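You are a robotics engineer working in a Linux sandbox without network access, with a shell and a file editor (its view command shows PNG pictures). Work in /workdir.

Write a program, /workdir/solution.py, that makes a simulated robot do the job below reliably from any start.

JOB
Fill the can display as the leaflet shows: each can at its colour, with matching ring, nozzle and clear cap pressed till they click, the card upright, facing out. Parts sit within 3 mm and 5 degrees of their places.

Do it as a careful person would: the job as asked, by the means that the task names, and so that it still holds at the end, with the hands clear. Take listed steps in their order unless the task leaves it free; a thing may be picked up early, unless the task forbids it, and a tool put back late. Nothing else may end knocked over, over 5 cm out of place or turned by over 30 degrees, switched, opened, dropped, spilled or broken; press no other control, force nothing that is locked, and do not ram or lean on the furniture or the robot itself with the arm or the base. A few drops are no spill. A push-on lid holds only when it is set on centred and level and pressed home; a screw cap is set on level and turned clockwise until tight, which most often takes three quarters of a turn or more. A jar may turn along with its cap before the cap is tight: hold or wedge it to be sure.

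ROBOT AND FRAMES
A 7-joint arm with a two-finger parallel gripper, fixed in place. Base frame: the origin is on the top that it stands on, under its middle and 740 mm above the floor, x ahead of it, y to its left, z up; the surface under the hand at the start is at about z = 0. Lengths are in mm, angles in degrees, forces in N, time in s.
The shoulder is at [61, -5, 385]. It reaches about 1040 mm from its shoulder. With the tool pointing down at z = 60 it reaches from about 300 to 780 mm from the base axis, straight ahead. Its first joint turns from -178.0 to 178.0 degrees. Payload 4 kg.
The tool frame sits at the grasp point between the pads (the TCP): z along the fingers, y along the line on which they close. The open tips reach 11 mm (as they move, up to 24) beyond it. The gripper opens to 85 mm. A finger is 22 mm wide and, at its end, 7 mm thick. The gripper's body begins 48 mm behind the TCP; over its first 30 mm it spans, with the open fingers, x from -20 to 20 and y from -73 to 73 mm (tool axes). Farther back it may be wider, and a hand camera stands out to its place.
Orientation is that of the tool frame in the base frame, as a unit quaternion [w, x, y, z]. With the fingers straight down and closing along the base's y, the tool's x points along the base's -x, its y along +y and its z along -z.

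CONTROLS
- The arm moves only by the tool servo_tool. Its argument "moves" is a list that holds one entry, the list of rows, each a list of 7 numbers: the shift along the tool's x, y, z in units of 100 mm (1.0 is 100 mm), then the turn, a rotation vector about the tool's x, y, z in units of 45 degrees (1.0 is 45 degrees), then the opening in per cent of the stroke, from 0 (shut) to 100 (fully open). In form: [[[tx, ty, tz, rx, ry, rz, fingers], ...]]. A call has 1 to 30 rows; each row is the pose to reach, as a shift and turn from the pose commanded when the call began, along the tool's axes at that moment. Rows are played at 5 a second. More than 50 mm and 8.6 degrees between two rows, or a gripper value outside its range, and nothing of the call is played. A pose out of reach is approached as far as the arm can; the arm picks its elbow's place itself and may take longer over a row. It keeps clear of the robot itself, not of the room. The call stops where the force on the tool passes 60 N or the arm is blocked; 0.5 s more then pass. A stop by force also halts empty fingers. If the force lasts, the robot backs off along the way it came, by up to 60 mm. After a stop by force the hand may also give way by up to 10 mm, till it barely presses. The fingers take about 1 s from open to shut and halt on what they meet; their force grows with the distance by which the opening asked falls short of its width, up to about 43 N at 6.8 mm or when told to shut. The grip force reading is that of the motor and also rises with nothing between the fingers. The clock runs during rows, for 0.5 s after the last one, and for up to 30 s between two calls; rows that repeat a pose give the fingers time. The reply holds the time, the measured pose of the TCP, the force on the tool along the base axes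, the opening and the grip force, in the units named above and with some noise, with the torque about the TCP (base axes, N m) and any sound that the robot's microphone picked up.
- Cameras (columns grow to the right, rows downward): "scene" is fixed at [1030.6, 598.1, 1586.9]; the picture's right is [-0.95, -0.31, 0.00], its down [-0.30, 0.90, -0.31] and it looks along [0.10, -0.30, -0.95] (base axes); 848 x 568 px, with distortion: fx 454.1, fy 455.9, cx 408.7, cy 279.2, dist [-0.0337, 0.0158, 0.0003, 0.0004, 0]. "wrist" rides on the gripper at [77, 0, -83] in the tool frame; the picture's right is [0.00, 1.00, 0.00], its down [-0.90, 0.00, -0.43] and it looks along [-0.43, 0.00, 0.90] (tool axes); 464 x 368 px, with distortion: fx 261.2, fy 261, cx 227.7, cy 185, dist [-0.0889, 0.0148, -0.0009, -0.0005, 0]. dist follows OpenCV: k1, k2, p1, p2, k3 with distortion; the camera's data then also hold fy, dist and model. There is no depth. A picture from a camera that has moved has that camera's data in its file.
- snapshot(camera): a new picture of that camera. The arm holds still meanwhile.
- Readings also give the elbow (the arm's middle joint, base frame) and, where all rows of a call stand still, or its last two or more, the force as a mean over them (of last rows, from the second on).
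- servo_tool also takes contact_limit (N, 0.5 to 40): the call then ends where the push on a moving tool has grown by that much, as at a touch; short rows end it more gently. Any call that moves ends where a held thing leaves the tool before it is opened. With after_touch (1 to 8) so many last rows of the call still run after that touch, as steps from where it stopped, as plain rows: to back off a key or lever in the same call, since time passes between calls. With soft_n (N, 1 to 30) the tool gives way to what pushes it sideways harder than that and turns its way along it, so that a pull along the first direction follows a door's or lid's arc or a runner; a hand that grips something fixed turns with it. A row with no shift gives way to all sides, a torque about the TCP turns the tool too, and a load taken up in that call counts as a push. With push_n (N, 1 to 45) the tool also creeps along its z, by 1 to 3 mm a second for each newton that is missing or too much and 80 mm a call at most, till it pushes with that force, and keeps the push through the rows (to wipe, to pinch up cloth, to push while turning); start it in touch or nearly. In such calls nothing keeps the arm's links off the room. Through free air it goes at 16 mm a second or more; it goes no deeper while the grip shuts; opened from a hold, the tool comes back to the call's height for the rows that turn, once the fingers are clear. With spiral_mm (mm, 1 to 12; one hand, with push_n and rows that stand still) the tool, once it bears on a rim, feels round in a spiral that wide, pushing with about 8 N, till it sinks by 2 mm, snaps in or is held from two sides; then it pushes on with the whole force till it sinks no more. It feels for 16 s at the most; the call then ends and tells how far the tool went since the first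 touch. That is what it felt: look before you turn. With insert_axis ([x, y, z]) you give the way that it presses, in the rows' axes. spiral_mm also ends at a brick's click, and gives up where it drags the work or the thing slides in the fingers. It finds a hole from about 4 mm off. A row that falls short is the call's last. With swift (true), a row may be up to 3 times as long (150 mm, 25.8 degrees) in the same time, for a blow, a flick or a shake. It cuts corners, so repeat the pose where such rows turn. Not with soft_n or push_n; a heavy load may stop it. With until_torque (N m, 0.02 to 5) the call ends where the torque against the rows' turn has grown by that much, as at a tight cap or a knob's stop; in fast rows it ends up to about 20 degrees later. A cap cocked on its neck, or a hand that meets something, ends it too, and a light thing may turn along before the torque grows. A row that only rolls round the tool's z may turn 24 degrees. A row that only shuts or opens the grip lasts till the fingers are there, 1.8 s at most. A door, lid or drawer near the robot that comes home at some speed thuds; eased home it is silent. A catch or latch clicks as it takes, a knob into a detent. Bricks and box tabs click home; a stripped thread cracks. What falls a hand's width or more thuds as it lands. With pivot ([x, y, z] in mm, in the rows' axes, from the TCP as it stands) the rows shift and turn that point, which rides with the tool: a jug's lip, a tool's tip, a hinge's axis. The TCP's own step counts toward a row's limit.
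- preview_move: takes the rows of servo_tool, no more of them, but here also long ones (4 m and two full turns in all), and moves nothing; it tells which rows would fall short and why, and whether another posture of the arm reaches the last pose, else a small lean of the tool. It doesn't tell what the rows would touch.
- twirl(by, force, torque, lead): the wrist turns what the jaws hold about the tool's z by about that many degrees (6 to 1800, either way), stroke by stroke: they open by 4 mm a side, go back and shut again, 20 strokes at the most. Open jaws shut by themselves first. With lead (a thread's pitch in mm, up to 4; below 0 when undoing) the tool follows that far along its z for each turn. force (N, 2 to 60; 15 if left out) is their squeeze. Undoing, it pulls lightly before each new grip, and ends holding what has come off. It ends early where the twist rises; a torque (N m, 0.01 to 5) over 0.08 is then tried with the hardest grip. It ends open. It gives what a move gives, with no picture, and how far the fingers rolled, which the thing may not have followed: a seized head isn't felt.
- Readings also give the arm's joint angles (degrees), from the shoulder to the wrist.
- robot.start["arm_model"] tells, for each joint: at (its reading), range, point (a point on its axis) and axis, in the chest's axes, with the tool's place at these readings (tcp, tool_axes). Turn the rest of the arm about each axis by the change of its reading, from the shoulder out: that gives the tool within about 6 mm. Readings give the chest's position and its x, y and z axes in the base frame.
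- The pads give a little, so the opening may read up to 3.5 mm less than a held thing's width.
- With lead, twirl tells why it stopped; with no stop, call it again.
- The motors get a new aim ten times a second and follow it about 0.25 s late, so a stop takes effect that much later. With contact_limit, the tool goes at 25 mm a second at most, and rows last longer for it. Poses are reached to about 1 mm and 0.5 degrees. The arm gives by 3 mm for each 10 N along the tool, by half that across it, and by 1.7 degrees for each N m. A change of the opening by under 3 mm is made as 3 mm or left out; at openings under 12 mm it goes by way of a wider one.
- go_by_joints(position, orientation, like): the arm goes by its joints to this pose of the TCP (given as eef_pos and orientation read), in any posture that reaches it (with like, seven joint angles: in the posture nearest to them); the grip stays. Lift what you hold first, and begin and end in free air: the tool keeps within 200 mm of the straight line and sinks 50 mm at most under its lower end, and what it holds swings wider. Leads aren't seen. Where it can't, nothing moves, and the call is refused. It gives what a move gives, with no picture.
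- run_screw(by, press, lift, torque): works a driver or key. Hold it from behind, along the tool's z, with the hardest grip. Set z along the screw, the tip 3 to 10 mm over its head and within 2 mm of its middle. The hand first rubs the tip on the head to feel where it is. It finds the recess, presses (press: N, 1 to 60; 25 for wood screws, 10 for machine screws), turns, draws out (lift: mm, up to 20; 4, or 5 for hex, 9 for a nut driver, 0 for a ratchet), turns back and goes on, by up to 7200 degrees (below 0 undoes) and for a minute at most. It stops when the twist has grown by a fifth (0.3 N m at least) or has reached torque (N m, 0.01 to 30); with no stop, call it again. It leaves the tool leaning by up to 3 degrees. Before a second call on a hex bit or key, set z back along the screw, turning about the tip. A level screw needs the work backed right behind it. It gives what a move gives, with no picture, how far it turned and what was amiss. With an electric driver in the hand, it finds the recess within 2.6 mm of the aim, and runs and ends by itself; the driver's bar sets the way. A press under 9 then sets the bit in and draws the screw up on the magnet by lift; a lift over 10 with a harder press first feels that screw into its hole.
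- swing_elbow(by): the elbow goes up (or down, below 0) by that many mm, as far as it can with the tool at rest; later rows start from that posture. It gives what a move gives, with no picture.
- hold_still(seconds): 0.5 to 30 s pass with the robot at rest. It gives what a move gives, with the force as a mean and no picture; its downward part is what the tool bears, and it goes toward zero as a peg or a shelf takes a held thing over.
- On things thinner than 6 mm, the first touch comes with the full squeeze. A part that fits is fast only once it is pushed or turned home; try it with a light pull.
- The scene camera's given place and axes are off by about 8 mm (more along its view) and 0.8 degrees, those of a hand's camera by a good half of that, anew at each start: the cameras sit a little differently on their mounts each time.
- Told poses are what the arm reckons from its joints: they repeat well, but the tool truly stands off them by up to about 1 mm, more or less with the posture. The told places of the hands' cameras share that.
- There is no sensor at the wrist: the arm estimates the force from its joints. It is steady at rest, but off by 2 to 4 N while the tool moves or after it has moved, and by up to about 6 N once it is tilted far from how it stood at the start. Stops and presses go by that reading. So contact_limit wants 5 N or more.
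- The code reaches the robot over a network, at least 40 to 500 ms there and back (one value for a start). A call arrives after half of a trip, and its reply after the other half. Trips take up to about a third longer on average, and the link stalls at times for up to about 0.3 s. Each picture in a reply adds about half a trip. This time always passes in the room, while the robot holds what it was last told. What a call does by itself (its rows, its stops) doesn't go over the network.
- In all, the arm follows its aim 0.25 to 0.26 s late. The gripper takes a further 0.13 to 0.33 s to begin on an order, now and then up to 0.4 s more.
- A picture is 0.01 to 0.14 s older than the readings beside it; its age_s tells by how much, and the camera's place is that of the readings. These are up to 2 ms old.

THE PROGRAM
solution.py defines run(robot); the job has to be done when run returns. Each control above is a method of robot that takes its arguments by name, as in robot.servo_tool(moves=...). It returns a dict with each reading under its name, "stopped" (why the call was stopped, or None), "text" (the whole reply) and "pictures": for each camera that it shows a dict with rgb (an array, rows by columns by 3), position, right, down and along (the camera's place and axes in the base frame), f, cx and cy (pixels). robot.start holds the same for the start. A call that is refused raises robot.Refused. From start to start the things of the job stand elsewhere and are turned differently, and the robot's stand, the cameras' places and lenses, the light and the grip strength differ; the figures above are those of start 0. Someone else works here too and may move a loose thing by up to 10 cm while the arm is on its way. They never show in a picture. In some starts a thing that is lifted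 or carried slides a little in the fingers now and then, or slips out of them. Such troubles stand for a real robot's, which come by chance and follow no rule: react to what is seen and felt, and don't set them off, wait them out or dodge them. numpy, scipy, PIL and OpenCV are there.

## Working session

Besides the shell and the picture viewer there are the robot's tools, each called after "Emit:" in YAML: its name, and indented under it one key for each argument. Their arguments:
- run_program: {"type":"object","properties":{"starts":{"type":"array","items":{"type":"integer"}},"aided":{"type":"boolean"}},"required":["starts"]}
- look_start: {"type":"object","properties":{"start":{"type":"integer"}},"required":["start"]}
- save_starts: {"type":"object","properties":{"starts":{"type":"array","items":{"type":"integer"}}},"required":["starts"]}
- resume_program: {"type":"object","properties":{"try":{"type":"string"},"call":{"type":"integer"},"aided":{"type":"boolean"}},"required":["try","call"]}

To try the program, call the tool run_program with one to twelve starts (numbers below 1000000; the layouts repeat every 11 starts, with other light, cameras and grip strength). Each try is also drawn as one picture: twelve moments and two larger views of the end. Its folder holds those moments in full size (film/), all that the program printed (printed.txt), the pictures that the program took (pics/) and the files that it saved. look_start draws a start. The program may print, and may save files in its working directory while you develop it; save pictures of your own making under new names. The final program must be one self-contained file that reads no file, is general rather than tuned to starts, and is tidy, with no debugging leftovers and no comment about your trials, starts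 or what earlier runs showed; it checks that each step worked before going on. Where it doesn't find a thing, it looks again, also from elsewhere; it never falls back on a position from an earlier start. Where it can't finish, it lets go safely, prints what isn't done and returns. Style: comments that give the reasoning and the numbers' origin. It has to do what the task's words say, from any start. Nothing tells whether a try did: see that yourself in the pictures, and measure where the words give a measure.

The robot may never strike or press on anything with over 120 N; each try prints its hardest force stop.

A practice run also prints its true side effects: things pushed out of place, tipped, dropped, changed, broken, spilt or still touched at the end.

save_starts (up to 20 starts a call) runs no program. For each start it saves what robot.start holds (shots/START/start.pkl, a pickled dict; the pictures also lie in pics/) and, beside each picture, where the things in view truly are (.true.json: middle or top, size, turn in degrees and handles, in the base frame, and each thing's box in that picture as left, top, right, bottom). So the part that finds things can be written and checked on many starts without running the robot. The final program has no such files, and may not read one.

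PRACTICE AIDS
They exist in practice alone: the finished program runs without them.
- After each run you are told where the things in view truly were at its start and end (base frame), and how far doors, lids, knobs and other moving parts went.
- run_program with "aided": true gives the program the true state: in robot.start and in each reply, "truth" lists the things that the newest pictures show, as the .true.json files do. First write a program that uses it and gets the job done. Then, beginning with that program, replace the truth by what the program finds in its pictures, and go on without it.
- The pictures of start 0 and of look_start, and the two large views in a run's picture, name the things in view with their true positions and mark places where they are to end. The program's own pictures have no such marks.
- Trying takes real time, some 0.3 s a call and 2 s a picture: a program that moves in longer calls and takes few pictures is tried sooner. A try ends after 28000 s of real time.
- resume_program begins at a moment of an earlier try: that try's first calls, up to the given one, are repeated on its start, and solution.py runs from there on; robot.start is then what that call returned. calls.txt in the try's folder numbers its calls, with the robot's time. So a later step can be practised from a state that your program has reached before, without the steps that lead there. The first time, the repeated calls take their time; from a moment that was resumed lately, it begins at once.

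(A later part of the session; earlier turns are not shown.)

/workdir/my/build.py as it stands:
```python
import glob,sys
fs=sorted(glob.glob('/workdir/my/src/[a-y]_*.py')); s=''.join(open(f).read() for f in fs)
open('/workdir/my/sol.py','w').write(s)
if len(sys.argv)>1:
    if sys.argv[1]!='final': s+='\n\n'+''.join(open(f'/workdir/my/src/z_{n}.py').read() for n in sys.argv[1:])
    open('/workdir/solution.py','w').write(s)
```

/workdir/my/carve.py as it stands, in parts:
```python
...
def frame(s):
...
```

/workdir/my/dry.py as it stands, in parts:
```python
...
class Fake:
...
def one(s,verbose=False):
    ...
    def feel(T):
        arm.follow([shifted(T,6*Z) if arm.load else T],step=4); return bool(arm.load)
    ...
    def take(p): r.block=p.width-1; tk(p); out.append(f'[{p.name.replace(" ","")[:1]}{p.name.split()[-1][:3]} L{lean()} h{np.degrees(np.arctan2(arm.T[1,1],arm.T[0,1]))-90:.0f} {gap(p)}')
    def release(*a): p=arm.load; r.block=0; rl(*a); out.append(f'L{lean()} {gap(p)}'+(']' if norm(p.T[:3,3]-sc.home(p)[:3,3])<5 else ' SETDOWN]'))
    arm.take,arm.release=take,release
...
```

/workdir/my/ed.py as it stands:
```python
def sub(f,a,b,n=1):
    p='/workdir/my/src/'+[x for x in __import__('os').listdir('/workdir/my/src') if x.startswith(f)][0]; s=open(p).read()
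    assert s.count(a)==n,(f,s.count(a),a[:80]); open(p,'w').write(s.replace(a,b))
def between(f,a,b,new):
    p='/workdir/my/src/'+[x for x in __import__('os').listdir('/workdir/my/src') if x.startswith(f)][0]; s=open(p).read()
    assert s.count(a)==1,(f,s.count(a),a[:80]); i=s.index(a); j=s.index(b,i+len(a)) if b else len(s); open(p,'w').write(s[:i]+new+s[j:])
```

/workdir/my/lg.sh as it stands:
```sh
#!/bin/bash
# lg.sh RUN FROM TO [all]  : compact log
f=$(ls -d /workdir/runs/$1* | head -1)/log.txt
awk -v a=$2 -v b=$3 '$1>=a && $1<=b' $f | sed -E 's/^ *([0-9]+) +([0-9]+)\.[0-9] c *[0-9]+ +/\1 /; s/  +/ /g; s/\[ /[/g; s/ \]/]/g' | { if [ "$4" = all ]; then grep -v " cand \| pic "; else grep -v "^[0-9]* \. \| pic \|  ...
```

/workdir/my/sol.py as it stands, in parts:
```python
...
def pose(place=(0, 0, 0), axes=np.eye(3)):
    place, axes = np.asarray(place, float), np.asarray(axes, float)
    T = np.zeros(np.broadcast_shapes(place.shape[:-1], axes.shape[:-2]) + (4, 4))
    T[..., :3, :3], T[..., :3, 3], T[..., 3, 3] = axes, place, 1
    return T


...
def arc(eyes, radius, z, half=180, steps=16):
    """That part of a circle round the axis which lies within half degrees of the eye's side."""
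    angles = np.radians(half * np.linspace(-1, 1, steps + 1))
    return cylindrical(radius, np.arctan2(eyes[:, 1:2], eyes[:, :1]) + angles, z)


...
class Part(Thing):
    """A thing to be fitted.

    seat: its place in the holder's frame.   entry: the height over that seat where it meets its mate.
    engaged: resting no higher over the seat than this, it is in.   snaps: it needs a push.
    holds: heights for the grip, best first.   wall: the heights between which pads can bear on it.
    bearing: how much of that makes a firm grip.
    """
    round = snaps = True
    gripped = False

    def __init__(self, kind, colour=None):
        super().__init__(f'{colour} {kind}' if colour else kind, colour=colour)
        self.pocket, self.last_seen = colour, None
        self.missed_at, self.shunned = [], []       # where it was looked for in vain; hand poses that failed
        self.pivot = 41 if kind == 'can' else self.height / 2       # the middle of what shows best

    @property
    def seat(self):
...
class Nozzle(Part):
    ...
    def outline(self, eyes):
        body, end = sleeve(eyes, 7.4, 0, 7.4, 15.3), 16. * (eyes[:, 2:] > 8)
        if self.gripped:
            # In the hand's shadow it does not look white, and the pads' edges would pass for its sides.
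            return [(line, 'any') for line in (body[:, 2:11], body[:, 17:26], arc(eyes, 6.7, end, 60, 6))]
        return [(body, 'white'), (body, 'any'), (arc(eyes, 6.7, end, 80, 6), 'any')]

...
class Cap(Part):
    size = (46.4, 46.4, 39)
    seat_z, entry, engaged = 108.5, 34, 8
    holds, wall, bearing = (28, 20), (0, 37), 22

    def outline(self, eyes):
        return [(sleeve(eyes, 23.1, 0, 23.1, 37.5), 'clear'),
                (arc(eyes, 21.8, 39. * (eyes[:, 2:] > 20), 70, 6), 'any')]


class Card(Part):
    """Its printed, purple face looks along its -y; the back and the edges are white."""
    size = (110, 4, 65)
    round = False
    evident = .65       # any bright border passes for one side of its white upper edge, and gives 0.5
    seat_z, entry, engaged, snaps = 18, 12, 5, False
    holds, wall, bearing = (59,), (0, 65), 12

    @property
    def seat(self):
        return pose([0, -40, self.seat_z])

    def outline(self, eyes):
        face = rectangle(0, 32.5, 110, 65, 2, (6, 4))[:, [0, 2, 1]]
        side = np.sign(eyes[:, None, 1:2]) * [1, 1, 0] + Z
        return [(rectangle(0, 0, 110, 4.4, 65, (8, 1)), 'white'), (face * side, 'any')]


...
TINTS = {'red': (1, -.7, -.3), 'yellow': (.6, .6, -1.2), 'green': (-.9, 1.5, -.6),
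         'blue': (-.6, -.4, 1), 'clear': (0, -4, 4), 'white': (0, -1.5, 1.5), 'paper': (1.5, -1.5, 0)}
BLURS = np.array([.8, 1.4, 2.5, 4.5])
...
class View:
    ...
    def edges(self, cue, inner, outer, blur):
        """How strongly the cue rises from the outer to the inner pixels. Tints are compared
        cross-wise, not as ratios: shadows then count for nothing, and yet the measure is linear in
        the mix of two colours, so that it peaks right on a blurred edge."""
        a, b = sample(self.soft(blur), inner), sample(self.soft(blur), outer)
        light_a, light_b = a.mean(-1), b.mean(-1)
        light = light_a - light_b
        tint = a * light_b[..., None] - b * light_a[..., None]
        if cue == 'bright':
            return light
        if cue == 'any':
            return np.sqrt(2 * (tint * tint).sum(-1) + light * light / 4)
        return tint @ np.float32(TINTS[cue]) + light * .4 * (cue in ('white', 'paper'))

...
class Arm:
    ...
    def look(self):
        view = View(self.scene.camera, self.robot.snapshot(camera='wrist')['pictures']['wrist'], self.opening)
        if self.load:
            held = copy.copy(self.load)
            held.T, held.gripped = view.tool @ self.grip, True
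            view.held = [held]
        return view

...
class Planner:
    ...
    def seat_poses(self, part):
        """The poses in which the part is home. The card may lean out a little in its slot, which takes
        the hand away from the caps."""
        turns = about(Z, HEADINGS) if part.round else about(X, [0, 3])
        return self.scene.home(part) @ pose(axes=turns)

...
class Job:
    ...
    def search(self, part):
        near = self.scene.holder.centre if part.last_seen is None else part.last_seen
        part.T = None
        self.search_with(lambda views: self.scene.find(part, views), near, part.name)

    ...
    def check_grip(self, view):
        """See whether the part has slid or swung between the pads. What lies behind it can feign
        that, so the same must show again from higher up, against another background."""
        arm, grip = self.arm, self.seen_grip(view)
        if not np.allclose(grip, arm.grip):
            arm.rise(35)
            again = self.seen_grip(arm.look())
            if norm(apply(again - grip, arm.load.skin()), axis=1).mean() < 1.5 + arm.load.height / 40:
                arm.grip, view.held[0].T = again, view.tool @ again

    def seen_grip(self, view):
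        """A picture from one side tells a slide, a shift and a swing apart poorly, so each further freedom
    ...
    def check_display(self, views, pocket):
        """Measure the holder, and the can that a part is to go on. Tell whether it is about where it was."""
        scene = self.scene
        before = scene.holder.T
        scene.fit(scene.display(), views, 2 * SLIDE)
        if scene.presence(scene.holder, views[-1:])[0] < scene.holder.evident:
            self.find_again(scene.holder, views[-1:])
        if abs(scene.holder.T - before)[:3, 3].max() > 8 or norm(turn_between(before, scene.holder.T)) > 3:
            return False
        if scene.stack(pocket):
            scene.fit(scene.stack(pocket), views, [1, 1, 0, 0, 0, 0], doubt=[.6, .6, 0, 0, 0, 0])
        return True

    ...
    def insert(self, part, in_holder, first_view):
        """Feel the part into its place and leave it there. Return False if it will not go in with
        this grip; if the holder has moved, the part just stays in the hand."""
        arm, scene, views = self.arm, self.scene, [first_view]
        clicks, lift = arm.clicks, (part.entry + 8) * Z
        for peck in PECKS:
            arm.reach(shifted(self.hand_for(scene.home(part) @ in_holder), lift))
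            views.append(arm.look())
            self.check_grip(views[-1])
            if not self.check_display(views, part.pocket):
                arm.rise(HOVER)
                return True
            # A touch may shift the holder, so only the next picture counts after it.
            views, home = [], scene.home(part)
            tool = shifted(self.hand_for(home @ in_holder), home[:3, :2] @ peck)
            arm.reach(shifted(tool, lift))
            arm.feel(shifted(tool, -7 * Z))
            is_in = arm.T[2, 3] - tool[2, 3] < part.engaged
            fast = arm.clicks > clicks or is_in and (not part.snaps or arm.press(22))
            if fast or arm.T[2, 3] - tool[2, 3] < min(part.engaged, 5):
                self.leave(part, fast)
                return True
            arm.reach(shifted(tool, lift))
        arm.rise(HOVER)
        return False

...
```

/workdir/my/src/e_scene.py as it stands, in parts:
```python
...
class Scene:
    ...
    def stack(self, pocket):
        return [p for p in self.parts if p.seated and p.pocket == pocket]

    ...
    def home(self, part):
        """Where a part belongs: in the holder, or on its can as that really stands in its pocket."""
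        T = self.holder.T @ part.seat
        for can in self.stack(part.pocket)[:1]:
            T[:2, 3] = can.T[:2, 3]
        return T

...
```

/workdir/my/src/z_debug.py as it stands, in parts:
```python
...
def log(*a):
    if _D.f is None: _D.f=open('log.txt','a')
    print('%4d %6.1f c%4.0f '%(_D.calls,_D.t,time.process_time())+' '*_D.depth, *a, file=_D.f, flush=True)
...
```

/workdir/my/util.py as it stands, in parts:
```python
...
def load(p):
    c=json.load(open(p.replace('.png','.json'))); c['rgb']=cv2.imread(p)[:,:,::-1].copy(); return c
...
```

View /workdir/runs/017_start0/film.png

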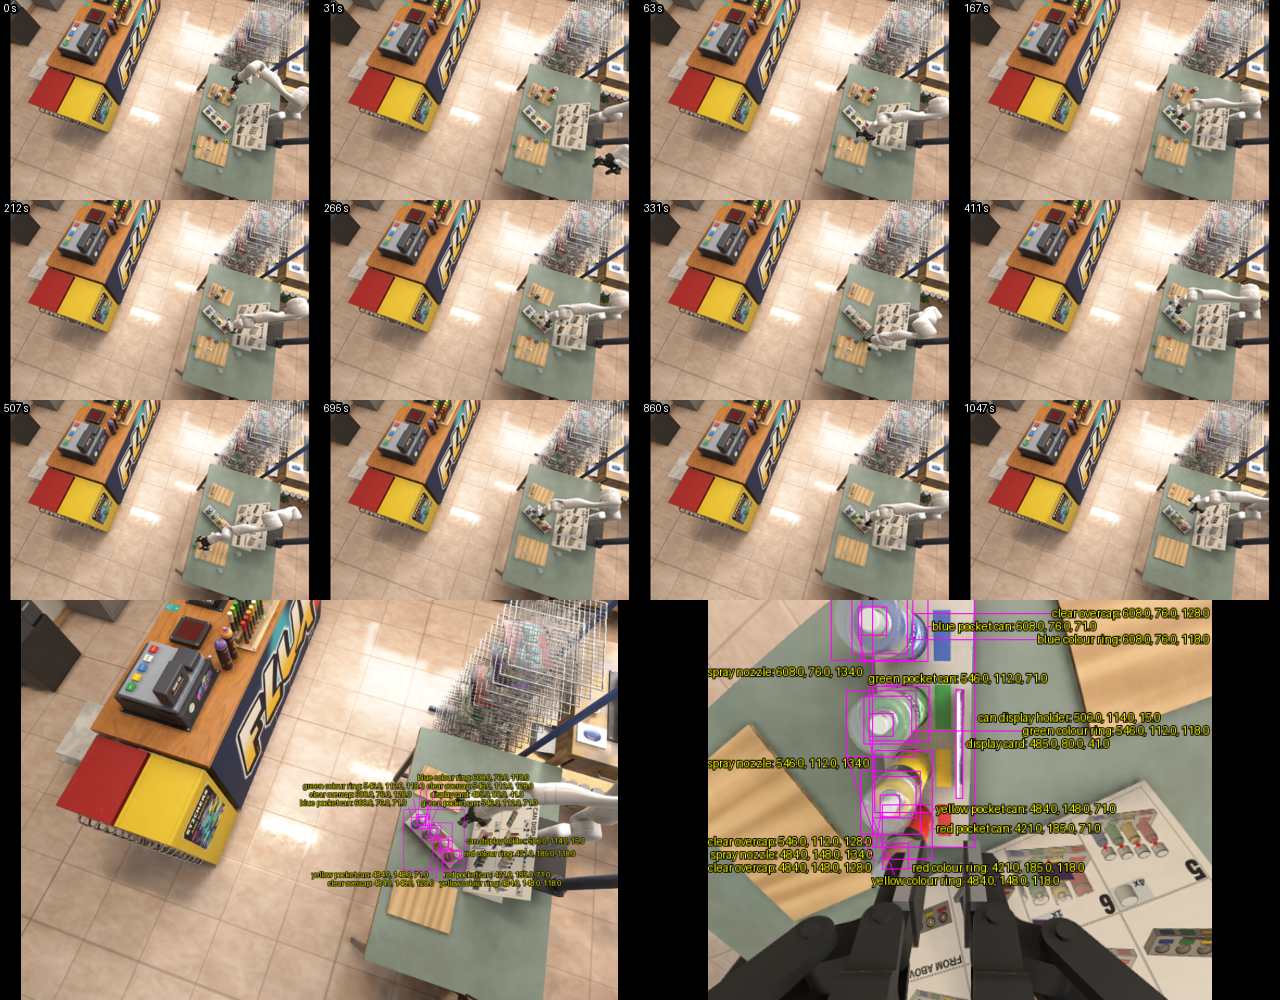

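```bash
cd /workdir/my; W=170 ./lg.sh 017_start0 537 600 all | head -80; grep -n "cand card" ../runs/017_start0/log.txt; python ov.py 017_start0 431,433,463,520,522,524,526,540,543,564,566,571 4
```

```text
537 display True holder [506. 115.2 15.] t0 y-30 ERR [0. 1.2 0.] tilt 0/0 dyaw-0.3 pres 0.94 0.50 ['blue can [608.7 76.5 70.5] t0 y-30 ERR [0.7 0.5 -0.5] tilt 0/0']
537 #### PART card None
537 > pick card
538 . servo 2 [608.4 76.6 192.5] F [-0.1 -1.7 -2.5] op 85.2 g 0.1 q 
538 > inspect card
539 . go_by [608.7 75.4 243.1] F [0.2 0. -2.] op 85.2 g 0.1 q [9 35 1 89 2 46 -10] 
540 . go_by [600.4 -176.6 145.8] F [1.7 -0.6 -1.2] op 85.2 g 0.0 q [-18 55 1 69 -1 64 4] 
542 . go_by [614.1 -158.7 143.9] F [0. -2.1 0.1] op 85.2 g 0.1 q [-7 57 0 68 21 65 56] 
543 find ['card None']
543 > search card
544 . go_by [644.1 -136.8 275.] F [0.7 -0.2 -2.4] op 85.2 g 0.0 q [-11 49 0 56 6 80 54] 
546 . go_by [549.9 -83.2 255.7] F [0.5 -2.1 0.] op 85.2 g 0.0 q [0 28 -1 103 28 42 99] 
548 . go_by [618.1 -232.4 275.] F [0.3 -1.3 -2.1] op 85.2 g 0.0 q [-25 50 1 54 -6 81 -48] 
549 find ['card [603.4 -176.5 40.5] t0 y83 ERR [0.4 1.5 -0.5] tilt 0/0 dyaw-0.4']
550 . go_by [601.4 -173.9 145.2] F [0.7 -2.5 1.4] op 85.2 g 0.0 q [-20 54 0 71 -5 61 -37] 
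552 . go_by [585.9 -186.6 143.6] F [0.8 -0.3 -0.4] op 85.2 g 0.0 q [-29 45 0 96 -33 32 -94] 
553 = card [603.5 -177.8 40.5] t0 y83 ERR [0.5 0.2 -0.5] tilt 0/0 dyaw-0.4 pres [0.89, 1.0]
553 take c2.5 [603.5 -177.8 84.9] lean0 head-97 q [-18. 52. 0. 78. -0. 50. 101.]
554 . servo 2 [586. -186.6 144.4] F [0.5 -0.6 -0.7] op 20.4 g 0.0 q 
555 . go_by [603.7 -177.4 134.9] F [0.3 -1.4 0.3] op 20.4 g 0.1 q [-18 52 0 78 0 51 101] 
556 place card [603.5 -176.3 40.5] t0 y82 ERR [0.5 1.7 -0.5] tilt 0/0 dyaw-0.6 pres 1.00 1.00
557 . servo 3 [603.7 -176.6 135.2] F [0.6 -1.8 0.1] op 20.4 g 0.0 q 
558 . servo 15 T [603.6 -176.4 84.4] F [0.8 -0.6 1.3] op 20.4 g 0.0 q 
559 place card [603.4 -176.4 40.5] t0 y83 ERR [0.4 1.6 -0.5] tilt 0/0 dyaw-0.5 pres 1.00 1.00
560 . servo 3 [603.6 -176.4 84.5] F [0.7 -0.6 1.3] op 20.4 g 0.1 q 
561 . servo 2 [603.7 -176.4 84.5] F [0.7 -0.6 1.3] op 4.0 g 38.5 q 
561 took [0. 0. 76.5] pitch -180.0
562 . servo 4 [603.8 -176.4 145.1] F [1.2 -2.1 -2.4] op 4.0 g 38.9 q 
562 > deliver card True
562 bring True [483.8 77.1 94.4] lean3 head-210 q [9. 36. 0. 111. -5. 31. -35.]
563 . go_by [484.1 77.7 152.] F [0.7 -2.1 -1.6] op 4.0 g 38.8 q [9 36 1 111 -5 31 -34] 
564 gripfit [0. 0.] p0 s[836.] | [-0. -6.7] p0 s[845.] | [6.7 -2.7] p0 s[869.] | [-9.6 -2.2] p14 s[1050.]
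564 grip [0. 0. 76.5] pitch -180.0 card [485.2 79.9 108.] t3 y-30 ERR [0.2 0.9 -0.] tilt 3/3 dyaw-0.1
564 display True holder [505.9 115.3 15.] t0 y-30 ERR [-0.1 1.3 -0.] tilt 0/0 dyaw-0.3 pres 1.00 0.44 []
564 > insert card
565 . servo 4 [483.3 77.2 114.1] F [0.4 -1. 0.1] op 4.0 g 39.3 q 
566 gripfit [0. 0.] p0 s[771.] | [0. 0.7] p0 s[778.] | [8.5 4.3] p-0 s[832.] | [-2.6 -1.5] p7 s[1006.]
566 grip [0. 0. 76.5] pitch -180.0 card [484.4 79.7 70.4] t3 y-30 ERR [0.4 0.7 0.4] tilt 3/3 dyaw-0.1
566 display True holder [505.9 115. 15.] t0 y-30 ERR [-0.1 1. -0.] tilt 0/0 dyaw-0.3 pres 1.00 0.52 []
567 . servo 3 [483.3 77.2 114.1] F [0.2 -0.9 0.1] op 4.0 g 38.4 q 
568 . servo 9 T [484.1 77.1 87.3] F [-0.5 -2. 1.4] op 4.0 g 39.2 q 
568 > leave card True
569 . servo 2 [484.2 77.1 87.4] F [-0.6 -2.3 1.6] op 16.0 g 0.0 q 
570 . servo 3 [483. 77.3 137.1] F [0.1 -2.1 -1.6] op 16.0 g 0.0 q 
571 display True holder [505.9 114.8 15.] t0 y-30 ERR [-0.1 0.8 -0.] tilt 0/0 dyaw-0.3 pres 1.00 0.70 ['card [486.6 76.4 50.5] t0 y-30 ERR [1.6 -3.6 9.5] tilt 0/0 dyaw-0.
571 > withdraw
572 . servo 7 [483.6 77. 280.4] F [0.4 -1.9 -0.3] op 16.0 g 0.0 q 
572 END
417: 543  979.0 c  15       cand card [ 603. -177.   41.] t0 s1876 p0.42 v2.0
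426: 549  994.0 c  16        cand card [ 603. -176.   40.] t0 s1825 p0.98 v3.0
427: 549  994.0 c  16        cand card [ 604. -171.   41.] t0 s1736 p0.91 v3.0Traceback (most recent call last):
  File "/workdir/my/ov.py", line 25, in <module>
    st=S[n]; sc=restore(st); v=getview(d,n,sc,st)
       ~^^^
KeyError: 540
```

View /workdir/my/a.png

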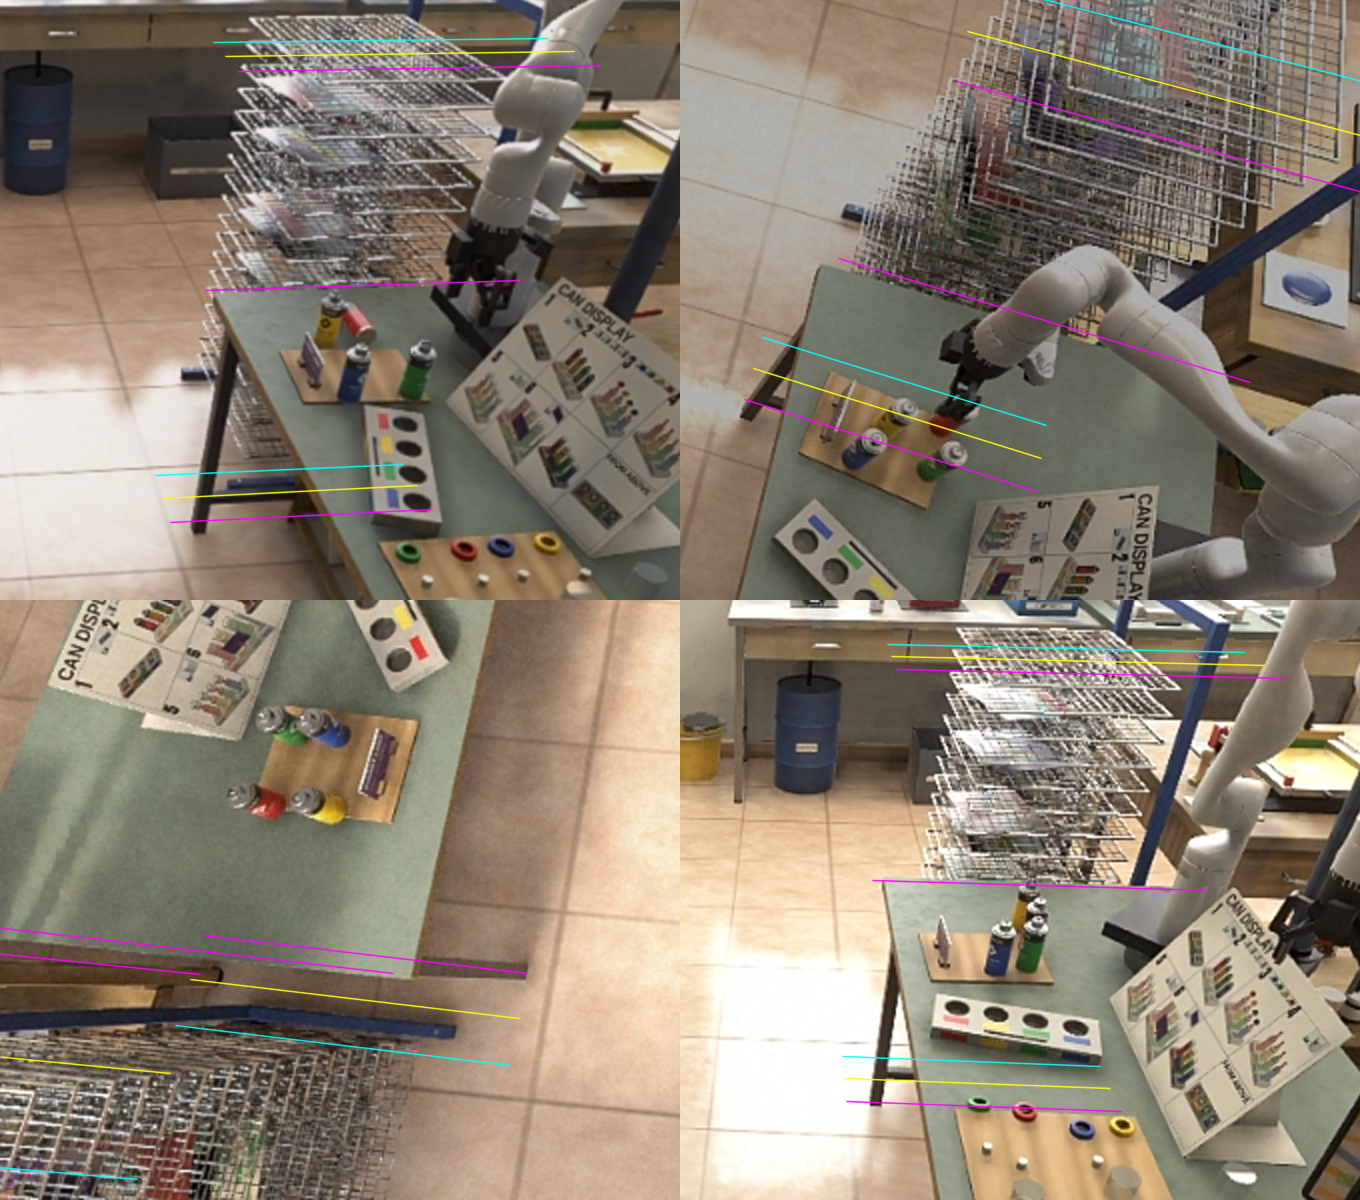

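```bash
cd /workdir/my; python ov.py 017_start0 431,463,520,524,526,541,543,551,559,564,566,571 4 z
```

```text
(no output)
```

View /workdir/my/a.png

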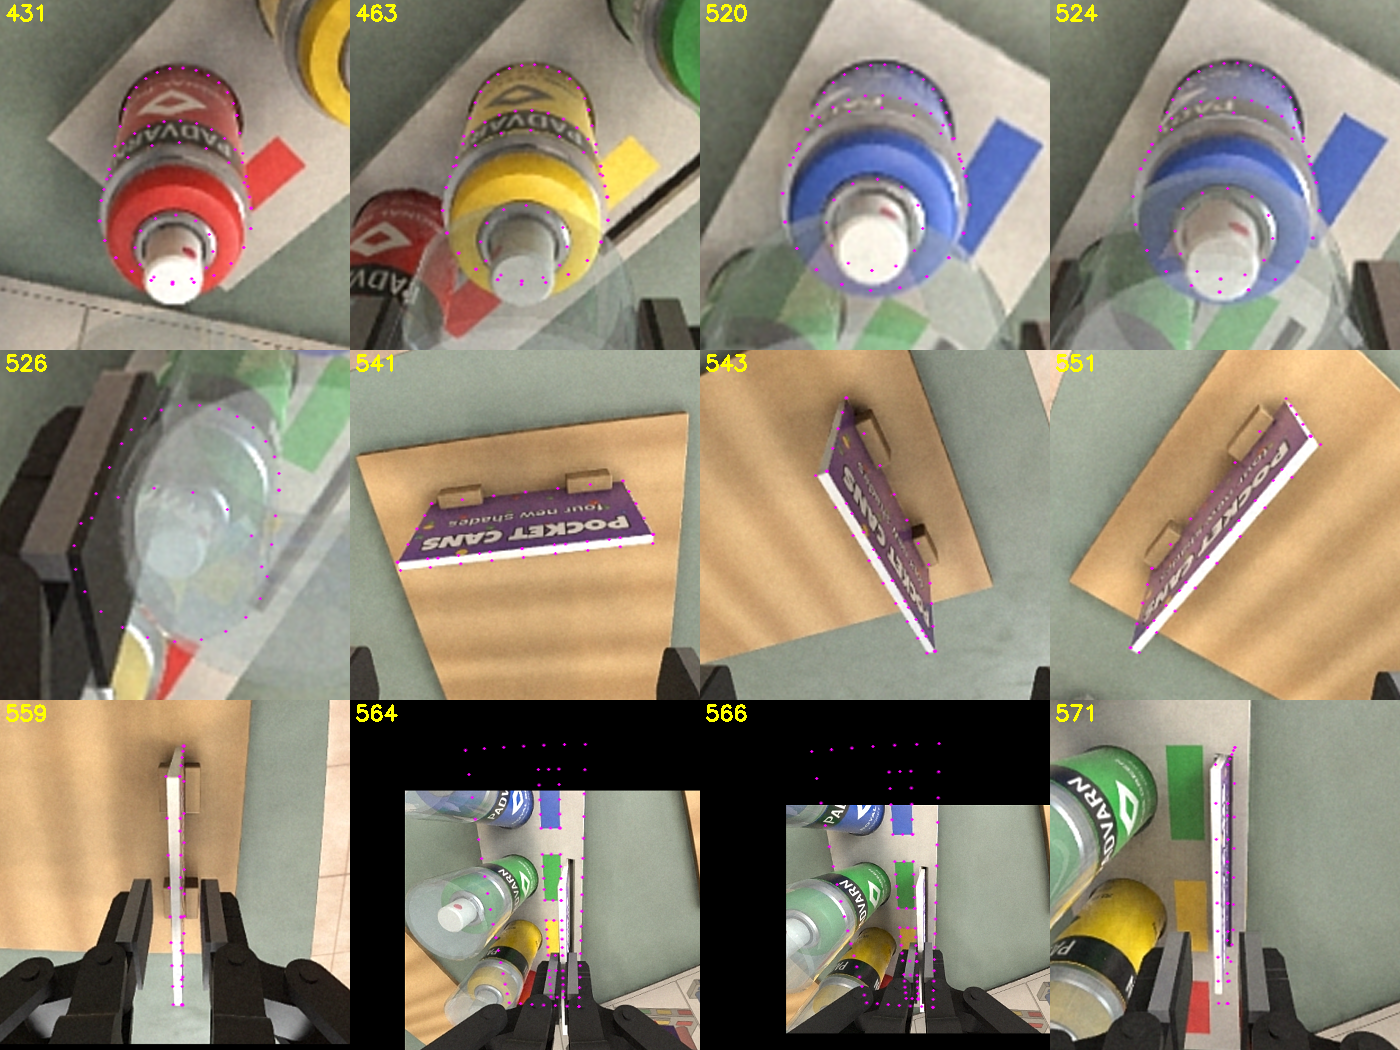

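```bash
cd /workdir/my; cat > touch.py <<'E'
import re,sys,glob
for r in sys.argv[1:]:
  for f in sorted(glob.glob(f'/workdir/runs/{r}*/log.txt')):
    out=[]; z=None
    for l in open(f):
        m=re.search(r'#### PART (.*)',l)
        if m: out.append('| '+m[1].split()[-2][:4]); z=None
        m=re.search(r'bring (\w+) \[ *(\S+) +(\S+) +([\d.]+)',l)
        if m: z=float(m[4]); out.append('' if m[1]=='True' else 'SET')
        m=re.search(r'servo +\d+ +(T?) +\[ *(\S+) +(\S+) +([\d.]+) *\] F \[ *\S+ +\S+ +([-\d.]+)',l)
        if m and z:
            if m[1]: out.append('%.1f'%(float(m[4])-z))
            if 'snap' in l or 'click' in l: out.append('!%.1f(%.0fN)'%(float(m[4])-z,float(m[5])))
        if re.search(r'> pick',l): z=None
    print(f.split('/')[-2],' '.join(o for o in out if o))
E
python touch.py 016_start0 017; W=150 ./lg.sh 017_start0 433 443 all;  W=150 ./lg.sh 017_start0 312 322 all
```

```text
016_start0 | can 0.1 | can 0.1 | can 0.1 | can 0.3 | ring 0.5 !-0.6(19N) | ring 1.1 !-0.3(19N) | ring 11.7 11.5 11.8 12.1 12.1 1.0 !-0.6(19N) | ring 1.7 !-0.7(22N) | nozz -1.1
017_start0 | nozz 4.5 !0.1(8N) | nozz 5.2 !0.0(9N) | nozz 4.2 !0.0(10N) | nozz 4.3 !0.0(10N) | cap 0.8 !-0.6(14N) | cap 0.6 !-0.9(12N) | cap 0.6 !-0.5(13N) | cap 0.6 !-0.8(16N) | card -7.1
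433 gripfit [-0. 0.] p0 s[341.] | [-0. 0.] p0 s[341.] | [-2.8 3.2] p-0 s[286.] | [-1.6 1.5] p-6 s[361.]
433 grip [1.7 -0. 34.3] pitch -170.0 cap [420.5 185.8 170.2] t0 y-166 ERR [-113.5 -274.2 142.2] tilt 0/0
433 display True holder [505.5 115.2 15.] t0 y-30 ERR [0.5 1.2 0.] tilt 0/0 dyaw-0.3 pres 1.00 0.18 ['red can [421.1 185.6 70.5] t0 y-30 ERR [0.1 0.6 
434 . servo 3 [425.1 186.6 184.7] F [0.6 -0.8 1.4] op 46.4 g 40.8 q 
435 . servo 15 T [425.5 186.6 143.4] F [0.8 -0.9 2.2] op 46.4 g 40.9 q stopped in row 13: the force on the tool changed by as much as was asked; the c
436 . servo 3 [425.5 186.6 143.4] F [0.8 -1. 2.] op 46.4 g 41.1 q 
437 . servo 3 [425.7 186.7 143.2] F [0.3 -1.2 5.7] op 46.4 g 41.1 q 
438 . servo 3 [425.9 186.8 143.] F [0.2 -1.5 11.8] op 46.4 g 41.0 q 
439 . servo 3 [426.1 186.9 142.] F [0. -2.9 14.3] op 46.4 g 41.9 q snap
440 . servo 3 [425.8 186.6 142.1] F [1.4 -1.5 1.9] op 46.4 g 41.0 q 
440 pressed True
440 > leave cap True
441 . servo 2 [425.8 186.6 142.] F [1.2 -1.5 1.2] op 58.0 g 0.0 q 
442 . servo 4 [425.8 186.6 192.3] F [-0.3 -1.5 -3.6] op 58.0 g 0.1 q 
443 display True holder [505.5 115.2 15.] t0 y-30 ERR [0.5 1.2 0.] tilt 0/0 dyaw-0.4 pres 1.00 0.18 ['red can [421.2 185.7 70.5] t0 y-30 ERR [0.2 0.7 
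443 #### PART cap yellow
443 > pick cap
312 gripfit [0. 0.] p0 s[115.] | [0. -0.3] p0 s[116.]
312 grip [0.1 -0. 26.8] pitch -179.8 nozzle [420.9 185.9 149.6] t0 y-150 ERR [-79.1 -229.1 133.6] tilt 0/0
312 display True holder [505.1 115.3 15.] t0 y-30 ERR [0.1 1.3 0.] tilt 0/0 dyaw-0.4 pres 1.00 0.17 ['red can [421.1 185.7 70.5] t0 y-30 ERR [0.1 0.7 
313 . servo 3 [421.1 185.4 168.1] F [-1.1 -2.1 1.8] op 14.8 g 42.7 q 
314 . servo 8 T [421.6 185.7 157.3] F [-1.5 -1.7 0.3] op 14.8 g 42.5 q stopped in row 5: the force on the tool changed by as much as was asked; the co
315 . servo 3 [421.7 185.7 157.4] F [-1.4 -1.6 -0.] op 14.8 g 42.7 q 
316 . servo 3 [421.1 185.4 157.3] F [-1.1 -2.1 4.5] op 14.8 g 43.1 q 
317 . servo 3 [421.6 185.7 156.2] F [-2.2 -3.2 8.] op 14.8 g 43.0 q 
318 . servo 3 [421.2 185.8 152.9] F [-2.2 -3.1 8.3] op 14.8 g 42.8 q snap
319 . servo 3 [421.2 185.8 152.8] F [-1.3 -2.4 0.8] op 14.8 g 42.7 q 
319 pressed True
319 > leave nozzle True
320 . servo 2 [421.2 185.8 152.8] F [-1.3 -2.3 0.7] op 26.8 g 0.1 q 
321 . servo 4 [421. 185.5 203.1] F [-0.3 -0.7 -1.7] op 26.8 g 0.0 q 
322 display True holder [505.1 115.3 15.] t0 y-30 ERR [0.1 1.3 0.] tilt 0/0 dyaw-0.4 pres 1.00 0.25 ['red can [421. 185.7 70.5] t0 y-30 ERR [-0. 0.7 -
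322 #### PART nozzle yellow
322 > pick nozzle
```

```bash
cd /workdir/my; W=190 ./lg.sh 016_start0 202 257 all | grep -v "gripfit\|servo 3" | cut -c1-190
```

```text
202 display True holder [505.3 115.2 15.] t0 y-30 ERR [0.3 1.2 0.] tilt 0/0 dyaw-0.4 pres 1.00 0.17 ['blue can [607.7 76.4 70.5] t0 y-30 ERR [-0.3 1.4 -0.5] tilt 0/0']
202 #### PART red ring red
202 > pick red ring
203 . servo 2 [607.7 76.2 186.6] F [0.5 -1.8 -1.6] op 85.2 g 0.0 q 
203 > inspect red ring
204 . go_by [607.9 73.9 236.5] F [1. -0.4 -0.9] op 85.2 g 0.1 q [8 42 0 78 0 61 7] 
205 . go_by [524.6 310.4 95.2] F [0.5 -0.8 0.3] op 85.2 g 0.1 q [33 58 -1 72 0 57 -4] 
207 . go_by [536.2 321.3 96.] F [0.1 -1.1 0.2] op 85.2 g 0.1 q [42 62 -2 67 22 63 50] 
208 = red ring [537.7 316.9 14.] t0 y9 ERR [-0.3 0.9 0.] tilt 0/0 pres [0.96, 1.0]
208 take c0.4 [537.7 316.9 32.8] lean0 head-142 q [34. 57. 0. 78. -0. 45. 4.]
209 . servo 2 [536.3 321.3 96.] F [0.1 -1.2 0.2] op 55.2 g 0.1 q 
210 . go_by [538.2 316.8 83.] F [0.1 -1.1 0.5] op 55.2 g 0.1 q [34 57 1 78 -1 45 5] 
211 place red ring [537.9 317. 14.] t0 y9 ERR [-0.1 1. 0.] tilt 0/0 pres 0.92 1.00
213 . servo 15 T [538.1 317.1 33.1] F [0. -1.1 0.9] op 55.2 g 0.0 q 
214 place red ring [537.8 316.9 14.] t0 y9 ERR [-0.2 0.9 0.] tilt 0/0 pres 0.88 1.00
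216 . servo 2 [538.1 317.1 33.2] F [-0. -1.4 0.8] op 38.8 g 41.7 q 
216 took [-0.3 0. 25.2] pitch -179.9
217 . servo 4 [537.2 316.5 92.7] F [0.9 -2.3 -2.7] op 38.8 g 41.4 q 
217 > deliver red ring True
217 bring True [421.5 185.9 137.7] lean0 head-150 q [27. 29. 0. 111. 0. 40. 2.]
218 . go_by [537.9 315.6 143.7] F [0.4 -1.8 -1.1] op 38.8 g 41.6 q [34 51 1 78 -1 51 5] 
219 . go_by [421.5 185.8 203.9] F [0.6 -0.7 0.2] op 38.8 g 41.2 q [28 29 1 111 0 40 3] 
220 grip [-0.3 0. 25.2] pitch -179.9 red ring [420.8 186. 184.2] t0 y-150 ERR [-0.2 1. 0.2] tilt 0/0
220 display True holder [505.4 115.6 15.] t0 y-30 ERR [0.4 1.6 -0.] tilt 0/0 dyaw-0.3 pres 1.00 0.25 ['red can [421.2 186.3 70.5] t0 y-30 ERR [0.2 1.3 -0.5] tilt 0/0']
220 > insert red ring
221 . servo 4 [421.2 186.3 163.4] F [-0. -1.1 1.2] op 38.8 g 41.7 q 
222 grip [-0.3 -0. 25.2] pitch -179.9 red ring [420.7 186. 144.4] t0 y-151 ERR [-0.3 1. 0.4] tilt 0/0
222 display True holder [505.4 115.3 15.] t0 y-30 ERR [0.4 1.3 -0.] tilt 0/0 dyaw-0.3 pres 1.00 0.17 ['red can [421.1 186. 70.5] t0 y-30 ERR [0.1 1. -0.5] tilt 0/0']
224 . servo 11 T [421.5 186.3 149.4] F [-0.1 -1.3 2.7] op 38.8 g 41.8 q stopped in row 6: the force on the tool changed by as much as was asked; the commanded pose now lies on the row's line
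227 grip [-0.3 -0. 25.2] pitch -179.9 red ring [420.8 186.2 144.1] t0 y-151 ERR [-0.2 0.2 0.1] tilt 0/0
227 display True holder [505.3 115.1 15.] t0 y-30 ERR [0.3 1.1 0.] tilt 0/0 dyaw-0.3 pres 1.00 0.17 ['red can [421.2 186. 70.5] t0 y-30 ERR [0.2 1. -0.5] tilt 0/0']
229 . servo 11 T [421.5 186.3 149.2] F [-1. -0.8 0.7] op 38.8 g 42.1 q stopped in row 6: the force on the tool changed by as much as was asked; the commanded pose now lies on the row's line,
232 grip [-0.3 -0. 25.2] pitch -179.9 red ring [420.9 186.1 144.7] t0 y-151 ERR [-0.1 0.1 -0.3] tilt 0/0
232 display True holder [505.2 115.1 15.] t0 y-30 ERR [0.2 1.1 0.] tilt 0/0 dyaw-0.3 pres 1.00 0.17 ['red can [421. 185.9 70.5] t0 y-30 ERR [0. 0.9 -0.5] tilt 0/0']
234 . servo 11 T [422.5 185.5 149.5] F [0.5 -1.3 1.2] op 38.8 g 41.8 q stopped in row 6: the force on the tool changed by as much as was asked; the commanded pose now lies on the row's line,
237 grip [-0.3 -0. 25.2] pitch -179.9 red ring [420.6 185.9 144.4] t0 y-151 ERR [-0.4 0.9 0.4] tilt 0/0
237 display True holder [505.3 115.1 15.] t0 y-30 ERR [0.3 1.1 0.] tilt 0/0 dyaw-0.3 pres 1.00 0.17 ['red can [421.1 185.9 70.5] t0 y-30 ERR [0.1 0.9 -0.5] tilt 0/0']
239 . servo 11 T [420.7 186.8 149.8] F [1.6 -2.4 0.8] op 38.8 g 41.6 q stopped in row 6: the force on the tool changed by as much as was asked; the commanded pose now lies on the row's line,
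242 grip [-0.3 -0. 25.2] pitch -179.9 red ring [420.5 185.7 144.1] t0 y-151 ERR [-0.5 0.7 0.1] tilt 0/0
242 display True holder [505.2 115.1 15.] t0 y-30 ERR [0.2 1.1 0.] tilt 0/0 dyaw-0.4 pres 1.00 0.17 ['red can [421.2 185.9 70.5] t0 y-30 ERR [0.2 0.9 -0.5] tilt 0/0']
244 . servo 11 T [422.7 186.5 149.8] F [-0.3 -2.5 3.2] op 38.8 g 42.0 q stopped in row 6: the force on the tool changed by as much as was asked; the commanded pose now lies on the row's line
247 grip [-0.3 -0. 25.2] pitch -179.9 red ring [420.8 185.9 144.3] t0 y-151 ERR [-0.2 0.9 0.3] tilt 0/1
247 display True holder [505.2 115. 15.] t0 y-30 ERR [0.2 1. 0.] tilt 0/0 dyaw-0.3 pres 1.00 0.17 ['red can [421.1 185.8 70.5] t0 y-30 ERR [0.1 0.8 -0.5] tilt 0/0']
249 . servo 11 T [420.6 185.3 138.7] F [0.6 -0.7 2.] op 38.8 g 41.9 q stopped in row 9: the force on the tool changed by as much as was asked; the commanded pose now lies on the row's line, 
255 pressed True
255 > leave red ring True
256 . servo 2 [420. 185.4 137.2] F [0.8 -0.6 0.] op 50.8 g 0.1 q 
257 . servo 4 [419.4 185. 186.9] F [0.6 -1.5 -0.9] op 50.8 g 0.0 q 
```

```bash
cd /workdir/my; cat > e7.py <<'E'
from ed import *
sub('b_','''        if self.gripped:
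            # In the hand's shadow it does not look white, and the pads' edges would pass for its sides.
            return [(line, 'any') for line in (body[:, 2:11], body[:, 17:26], arc(eyes, 6.7, end, 60, 6))]
''','')
sub('b_','''    round = snaps = True
    gripped = False
''','''    round = snaps = True
''')
sub('f_','held.T, held.gripped = view.tool @ self.grip, True','held.T = view.tool @ self.grip')
sub('b_','seat_z, entry, engaged = 108.5, 34, 8','seat_z, entry, engaged = 108.5, 34, 11')
sub('b_','seat_z, entry, engaged, snaps = 18, 12, 5, False','seat_z, entry, engaged, snaps = 8, 22, 13, False')
sub('b_',"(8, 1)), 'white'), (face","(8, 1)), 'edge'), (face")
sub('d_',"'paper': (1.5, -1.5, 0)}","'paper': (1.5, -1.5, 0),\n         'edge': (-.8, .8, 0)}")
sub('d_',"(cue in ('white', 'paper'))","(cue in ('white', 'paper', 'edge'))")
sub('h_','''        that, so the same must show again from higher up, against another background."""
        arm, grip = self.arm, self.seen_grip(view)
''','''        that, so the same must show again from higher up, against another background. Only coloured
        parts show well enough in the hand; for the others it is left to feel."""
        arm = self.arm
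        grip = self.seen_grip(view) if arm.load.colour else arm.grip
''')
sub('h_',"(part.entry + 8) * Z","(part.entry + 12) * Z")
E
python e7.py; python dry.py 0 2 4 10; cat t7.py
```

```text
2 calls 323 pics 126 sim 760 cpu 12 [ycan L30 h-45 g47 L30 g18] [ccap L30 h-120 g25 L30 g27] 
FAIL the card could not be fitted  
 the hand finds no room to take the card; trying again
the hand finds no room to take the card; trying again
the hand finds no room to take the card; trying again
the hand finds no room to take the card; trying again
the hand finds no room to take the card; trying again
the hand finds no room to take the card; trying again
the hand finds no room to take the card; trying again

0 calls 307 pics 126 sim 676 cpu 15 
FAIL the card could not be fitted  
 the hand finds no room to take the card; trying again
the hand finds no room to take the card; trying again
the hand finds no room to take the card; trying again
the hand finds no room to take the card; trying again
the hand finds no room to take the card; trying again
the hand finds no room to take the card; trying again
the hand finds no room to take the card; trying again

4 calls 327 pics 126 sim 752 cpu 14 
FAIL the card could not be fitted  
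 the hand finds no room to take the card; trying again
the hand finds no room to take the card; trying again
the hand finds no room to take the card; trying again
the hand finds no room to take the card; trying again
the hand finds no room to take the card; trying again
the hand finds no room to take the card; trying again
the hand finds no room to take the card; trying again

10 calls 310 pics 126 sim 685 cpu 15 
FAIL the card could not be fitted  
 the hand finds no room to take the card; trying again
the hand finds no room to take the card; trying again
the hand finds no room to take the card; trying again
the hand finds no room to take the card; trying again
the hand finds no room to take the card; trying again
the hand finds no room to take the card; trying again
the hand finds no room to take the card; trying again

from t12 import *
def one(a):
    run,n=a; s=int(run.split('start')[1]); t0=time.time()
    sc,vs=survey(run,n); t1=time.time(); sc.find_parts(vs)
    print(run,'%.0f %.0f'%(t1-t0,time.time()-t1),[p.name for p in sc.parts if p.T is None],errs(sc,s),[(p.name,p.centre.round().tolist(),round(angle_from_up(p.T[:3,2]))) for p in sc.parts[8:16] if p.T is not None and min(norm(p.centre-t['centre']) for t in truth(s))>20],flush=True)
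if __name__=='__main__':
    from multiprocessing import Pool
    L=[(f'015_start{s}',17) for s in (0,5,1,7)]+[(f'008_start{s}',8) for s in range(11)]
    if sys.argv[1:]: L=[(a,int(sys.argv[1])) for a in sys.argv[2:]]
    with Pool(2) as P: P.map(one,L,1)
```

```bash
cd /workdir/my; cat > e8.py <<'E'
from ed import *
sub('b_','''    seat_z, entry, engaged, snaps = 8, 22, 13, False
''','''    # The hand does not fit any deeper between the caps, so the card slides the last bit down its slot.
    seat_z, short, entry, engaged, snaps = 8, 10, 12, 5, False
''')
sub('b_','''    seat: its place in the holder's frame.   entry: the height over that seat where it meets its mate.
    engaged: resting no higher over the seat than this, it is in.   snaps: it needs a push.
''','''    seat: its place in the holder's frame.   short: how far above that the hand is to bring it.
    entry: how much higher still it meets its mate.   engaged: resting no higher than this, it is in.
    snaps: it needs a push.
''')
sub('b_','''    round = snaps = True
''','''    round = snaps = True
    short = 0
''')
sub('g_','return self.scene.home(part) @ pose(axes=turns)','return self.scene.home(part) @ pose(part.short * Z, turns)')
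sub('h_','''        if scene.stack(pocket):
''','''        if pocket and scene.stack(pocket):
''')
E
python e8.py; sed -i 's/sc.home(p)\[:3,3\])<5/sc.home(p)[:3,3])<15/' dry.py; python dry.py 0 2; python t7.py 17 016_start0 016_start1 016_start5 016_start7; python t7.py 8 008_start2 008_start3 008_start4 008_start6 008_start8 008_start9 008_start10 008_start11
```

```text
0 calls 302 pics 119 sim 663 cpu 4 [ccar L0 h-97 g67 L3 g4] 
 
2 calls 327 pics 121 sim 736 cpu 5 [ycan L30 h-45 g47 L30 g18] [ccap L30 h-120 g25 L30 g27] [ccar L40 h-49 g49 L40 g33 SETDOWN] [ccar L0 h-233 g29 L3 g5] 
 
016_start1 16 26 [] ['green can [-1.2  1.8  1.2] dt-7 dy0'] [('nozzle', [363.0, 167.0, 16.0], 0), ('cap', [275.0, 98.0, 20.0], 0)]
016_start0 16 28 [] [] [('nozzle', [373.0, 413.0, 16.0], 0), ('cap', [245.0, 375.0, 19.0], 0)]
016_start7 15 24 [] ['cap [ 0.8 -2.   2. ] dt9 dy0'] [('nozzle', [204.0, 617.0, 16.0], 0), ('cap', [119.0, 641.0, 19.0], 0)]
016_start5 16 26 [] [] [('nozzle', [322.0, 135.0, 7.0], 90), ('cap', [243.0, 146.0, 19.0], 0)]
008_start2 12 18 [] ['yellow ring [-0.6 -0.4 -0.7] dt8 dy0', 'nozzle [ 1.3 -1.9  5.1] dt5 dy0', 'cap [ 0.2  0.5 -2.9] dt-5 dy0'] [('nozzle', [388.0, 138.0, 16.0], 0), ('cap', [243.0, 86.0, 20.0], 0)]
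008_start3 12 18 [] ['red can [ 1.8  3.  -0.5] dt0 dy0', 'yellow can [ 1.8  2.6 -0.5] dt0 dy0', 'red ring [0.3 1.9 0.4] dt8 dy0', 'yellow ring [-4.2  4.4  3.7] dt30 dy0', 'blue ring [ 0.9  1.  -1.5] dt10 dy0'] [('nozzle', [174.0, 329.0, 16.0], 0), ('cap', [160.0, 203.0, 19.0], 0)]
008_start6 9 14 ['nozzle', 'nozzle', 'nozzle', 'cap', 'cap'] ['cap [-164.5  -67.2   -0.5] dt0 dy0', 'nozzle [76.9  0.7 -0. ] dt0 dy0', 'cap [130.  -97.6  -6.3] dt73 dy0', 'green ring [-0.5  1.1 -0.9] dt-8 dy0', 'nozzle [153.9   0.7  -0. ] dt0 dy0', 'cap [ 57.  -94.6  -6.3] dt73 dy0', 'blue ring [-0.4  0.8 -0.8] dt22 dy0'] [('cap', [509.0, 588.0, 22.0], 73), ('cap', [127.0, 694.0, 19.0], 0)]
008_start4 10 15 [] ['yellow ring [ 0.2 -0.3 -2.7] dt12 dy0', 'cap [ 1.9 -3.3 -0.6] dt7 dy0', 'green ring [ 0.3 -1.4 -0.6] dt9 dy0'] [('nozzle', [232.0, 286.0, 16.0], 0), ('cap', [205.0, 162.0, 20.0], 10)]
008_start9 10 16 [] ['cap [ 0.4  0.2 -2. ] dt-6 dy0', 'green ring [ 0.8 -0.5  1. ] dt-6 dy0', 'blue ring [ 0.5 -1.1 -6. ] dt-22 dy0'] [('nozzle', [280.0, 204.0, 16.0], 0), ('cap', [219.0, 173.0, 21.0], 9)]
008_start8 11 18 [] ['cap [ 2.2 -1.2  1.2] dt9 dy0'] [('nozzle', [363.0, 167.0, 16.0], 0), ('cap', [259.0, 125.0, 19.0], 0)]
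008_start10 10 17 ['yellow can'] ['yellow can MISSING', 'red ring [ 0.3 -0.7 -2.1] dt12 dy0', 'cap [ 0.2  0.1 -0.6] dt7 dy0', 'cap [ 0.6  0.6 -1.2] dt6 dy0', 'blue ring [ 0.5 -0.8 -2.2] dt14 dy0'] [('nozzle', [661.0, 281.0, 16.0], 0), ('cap', [529.0, 333.0, 19.0], 0)]
008_start11 11 18 [] ['red ring [ 0.4 -0.2 -1.9] dt13 dy0', 'cap [ 0.6  0.6 -1.9] dt7 dy0', 'green ring [ 0.9 -0.3 -0.7] dt-4 dy0', 'cap [-0.1 -0.6 -0.4] dt6 dy0', 'blue ring [ 0.8 -0.1 -2.5] dt14 dy0'] [('nozzle', [375.0, 412.0, 16.0], 0), ('cap', [245.0, 374.0, 19.0], 7)]
```

```bash
cd /workdir/my; python build.py debug; cp -r src src_017
```

```text
(no output)
```

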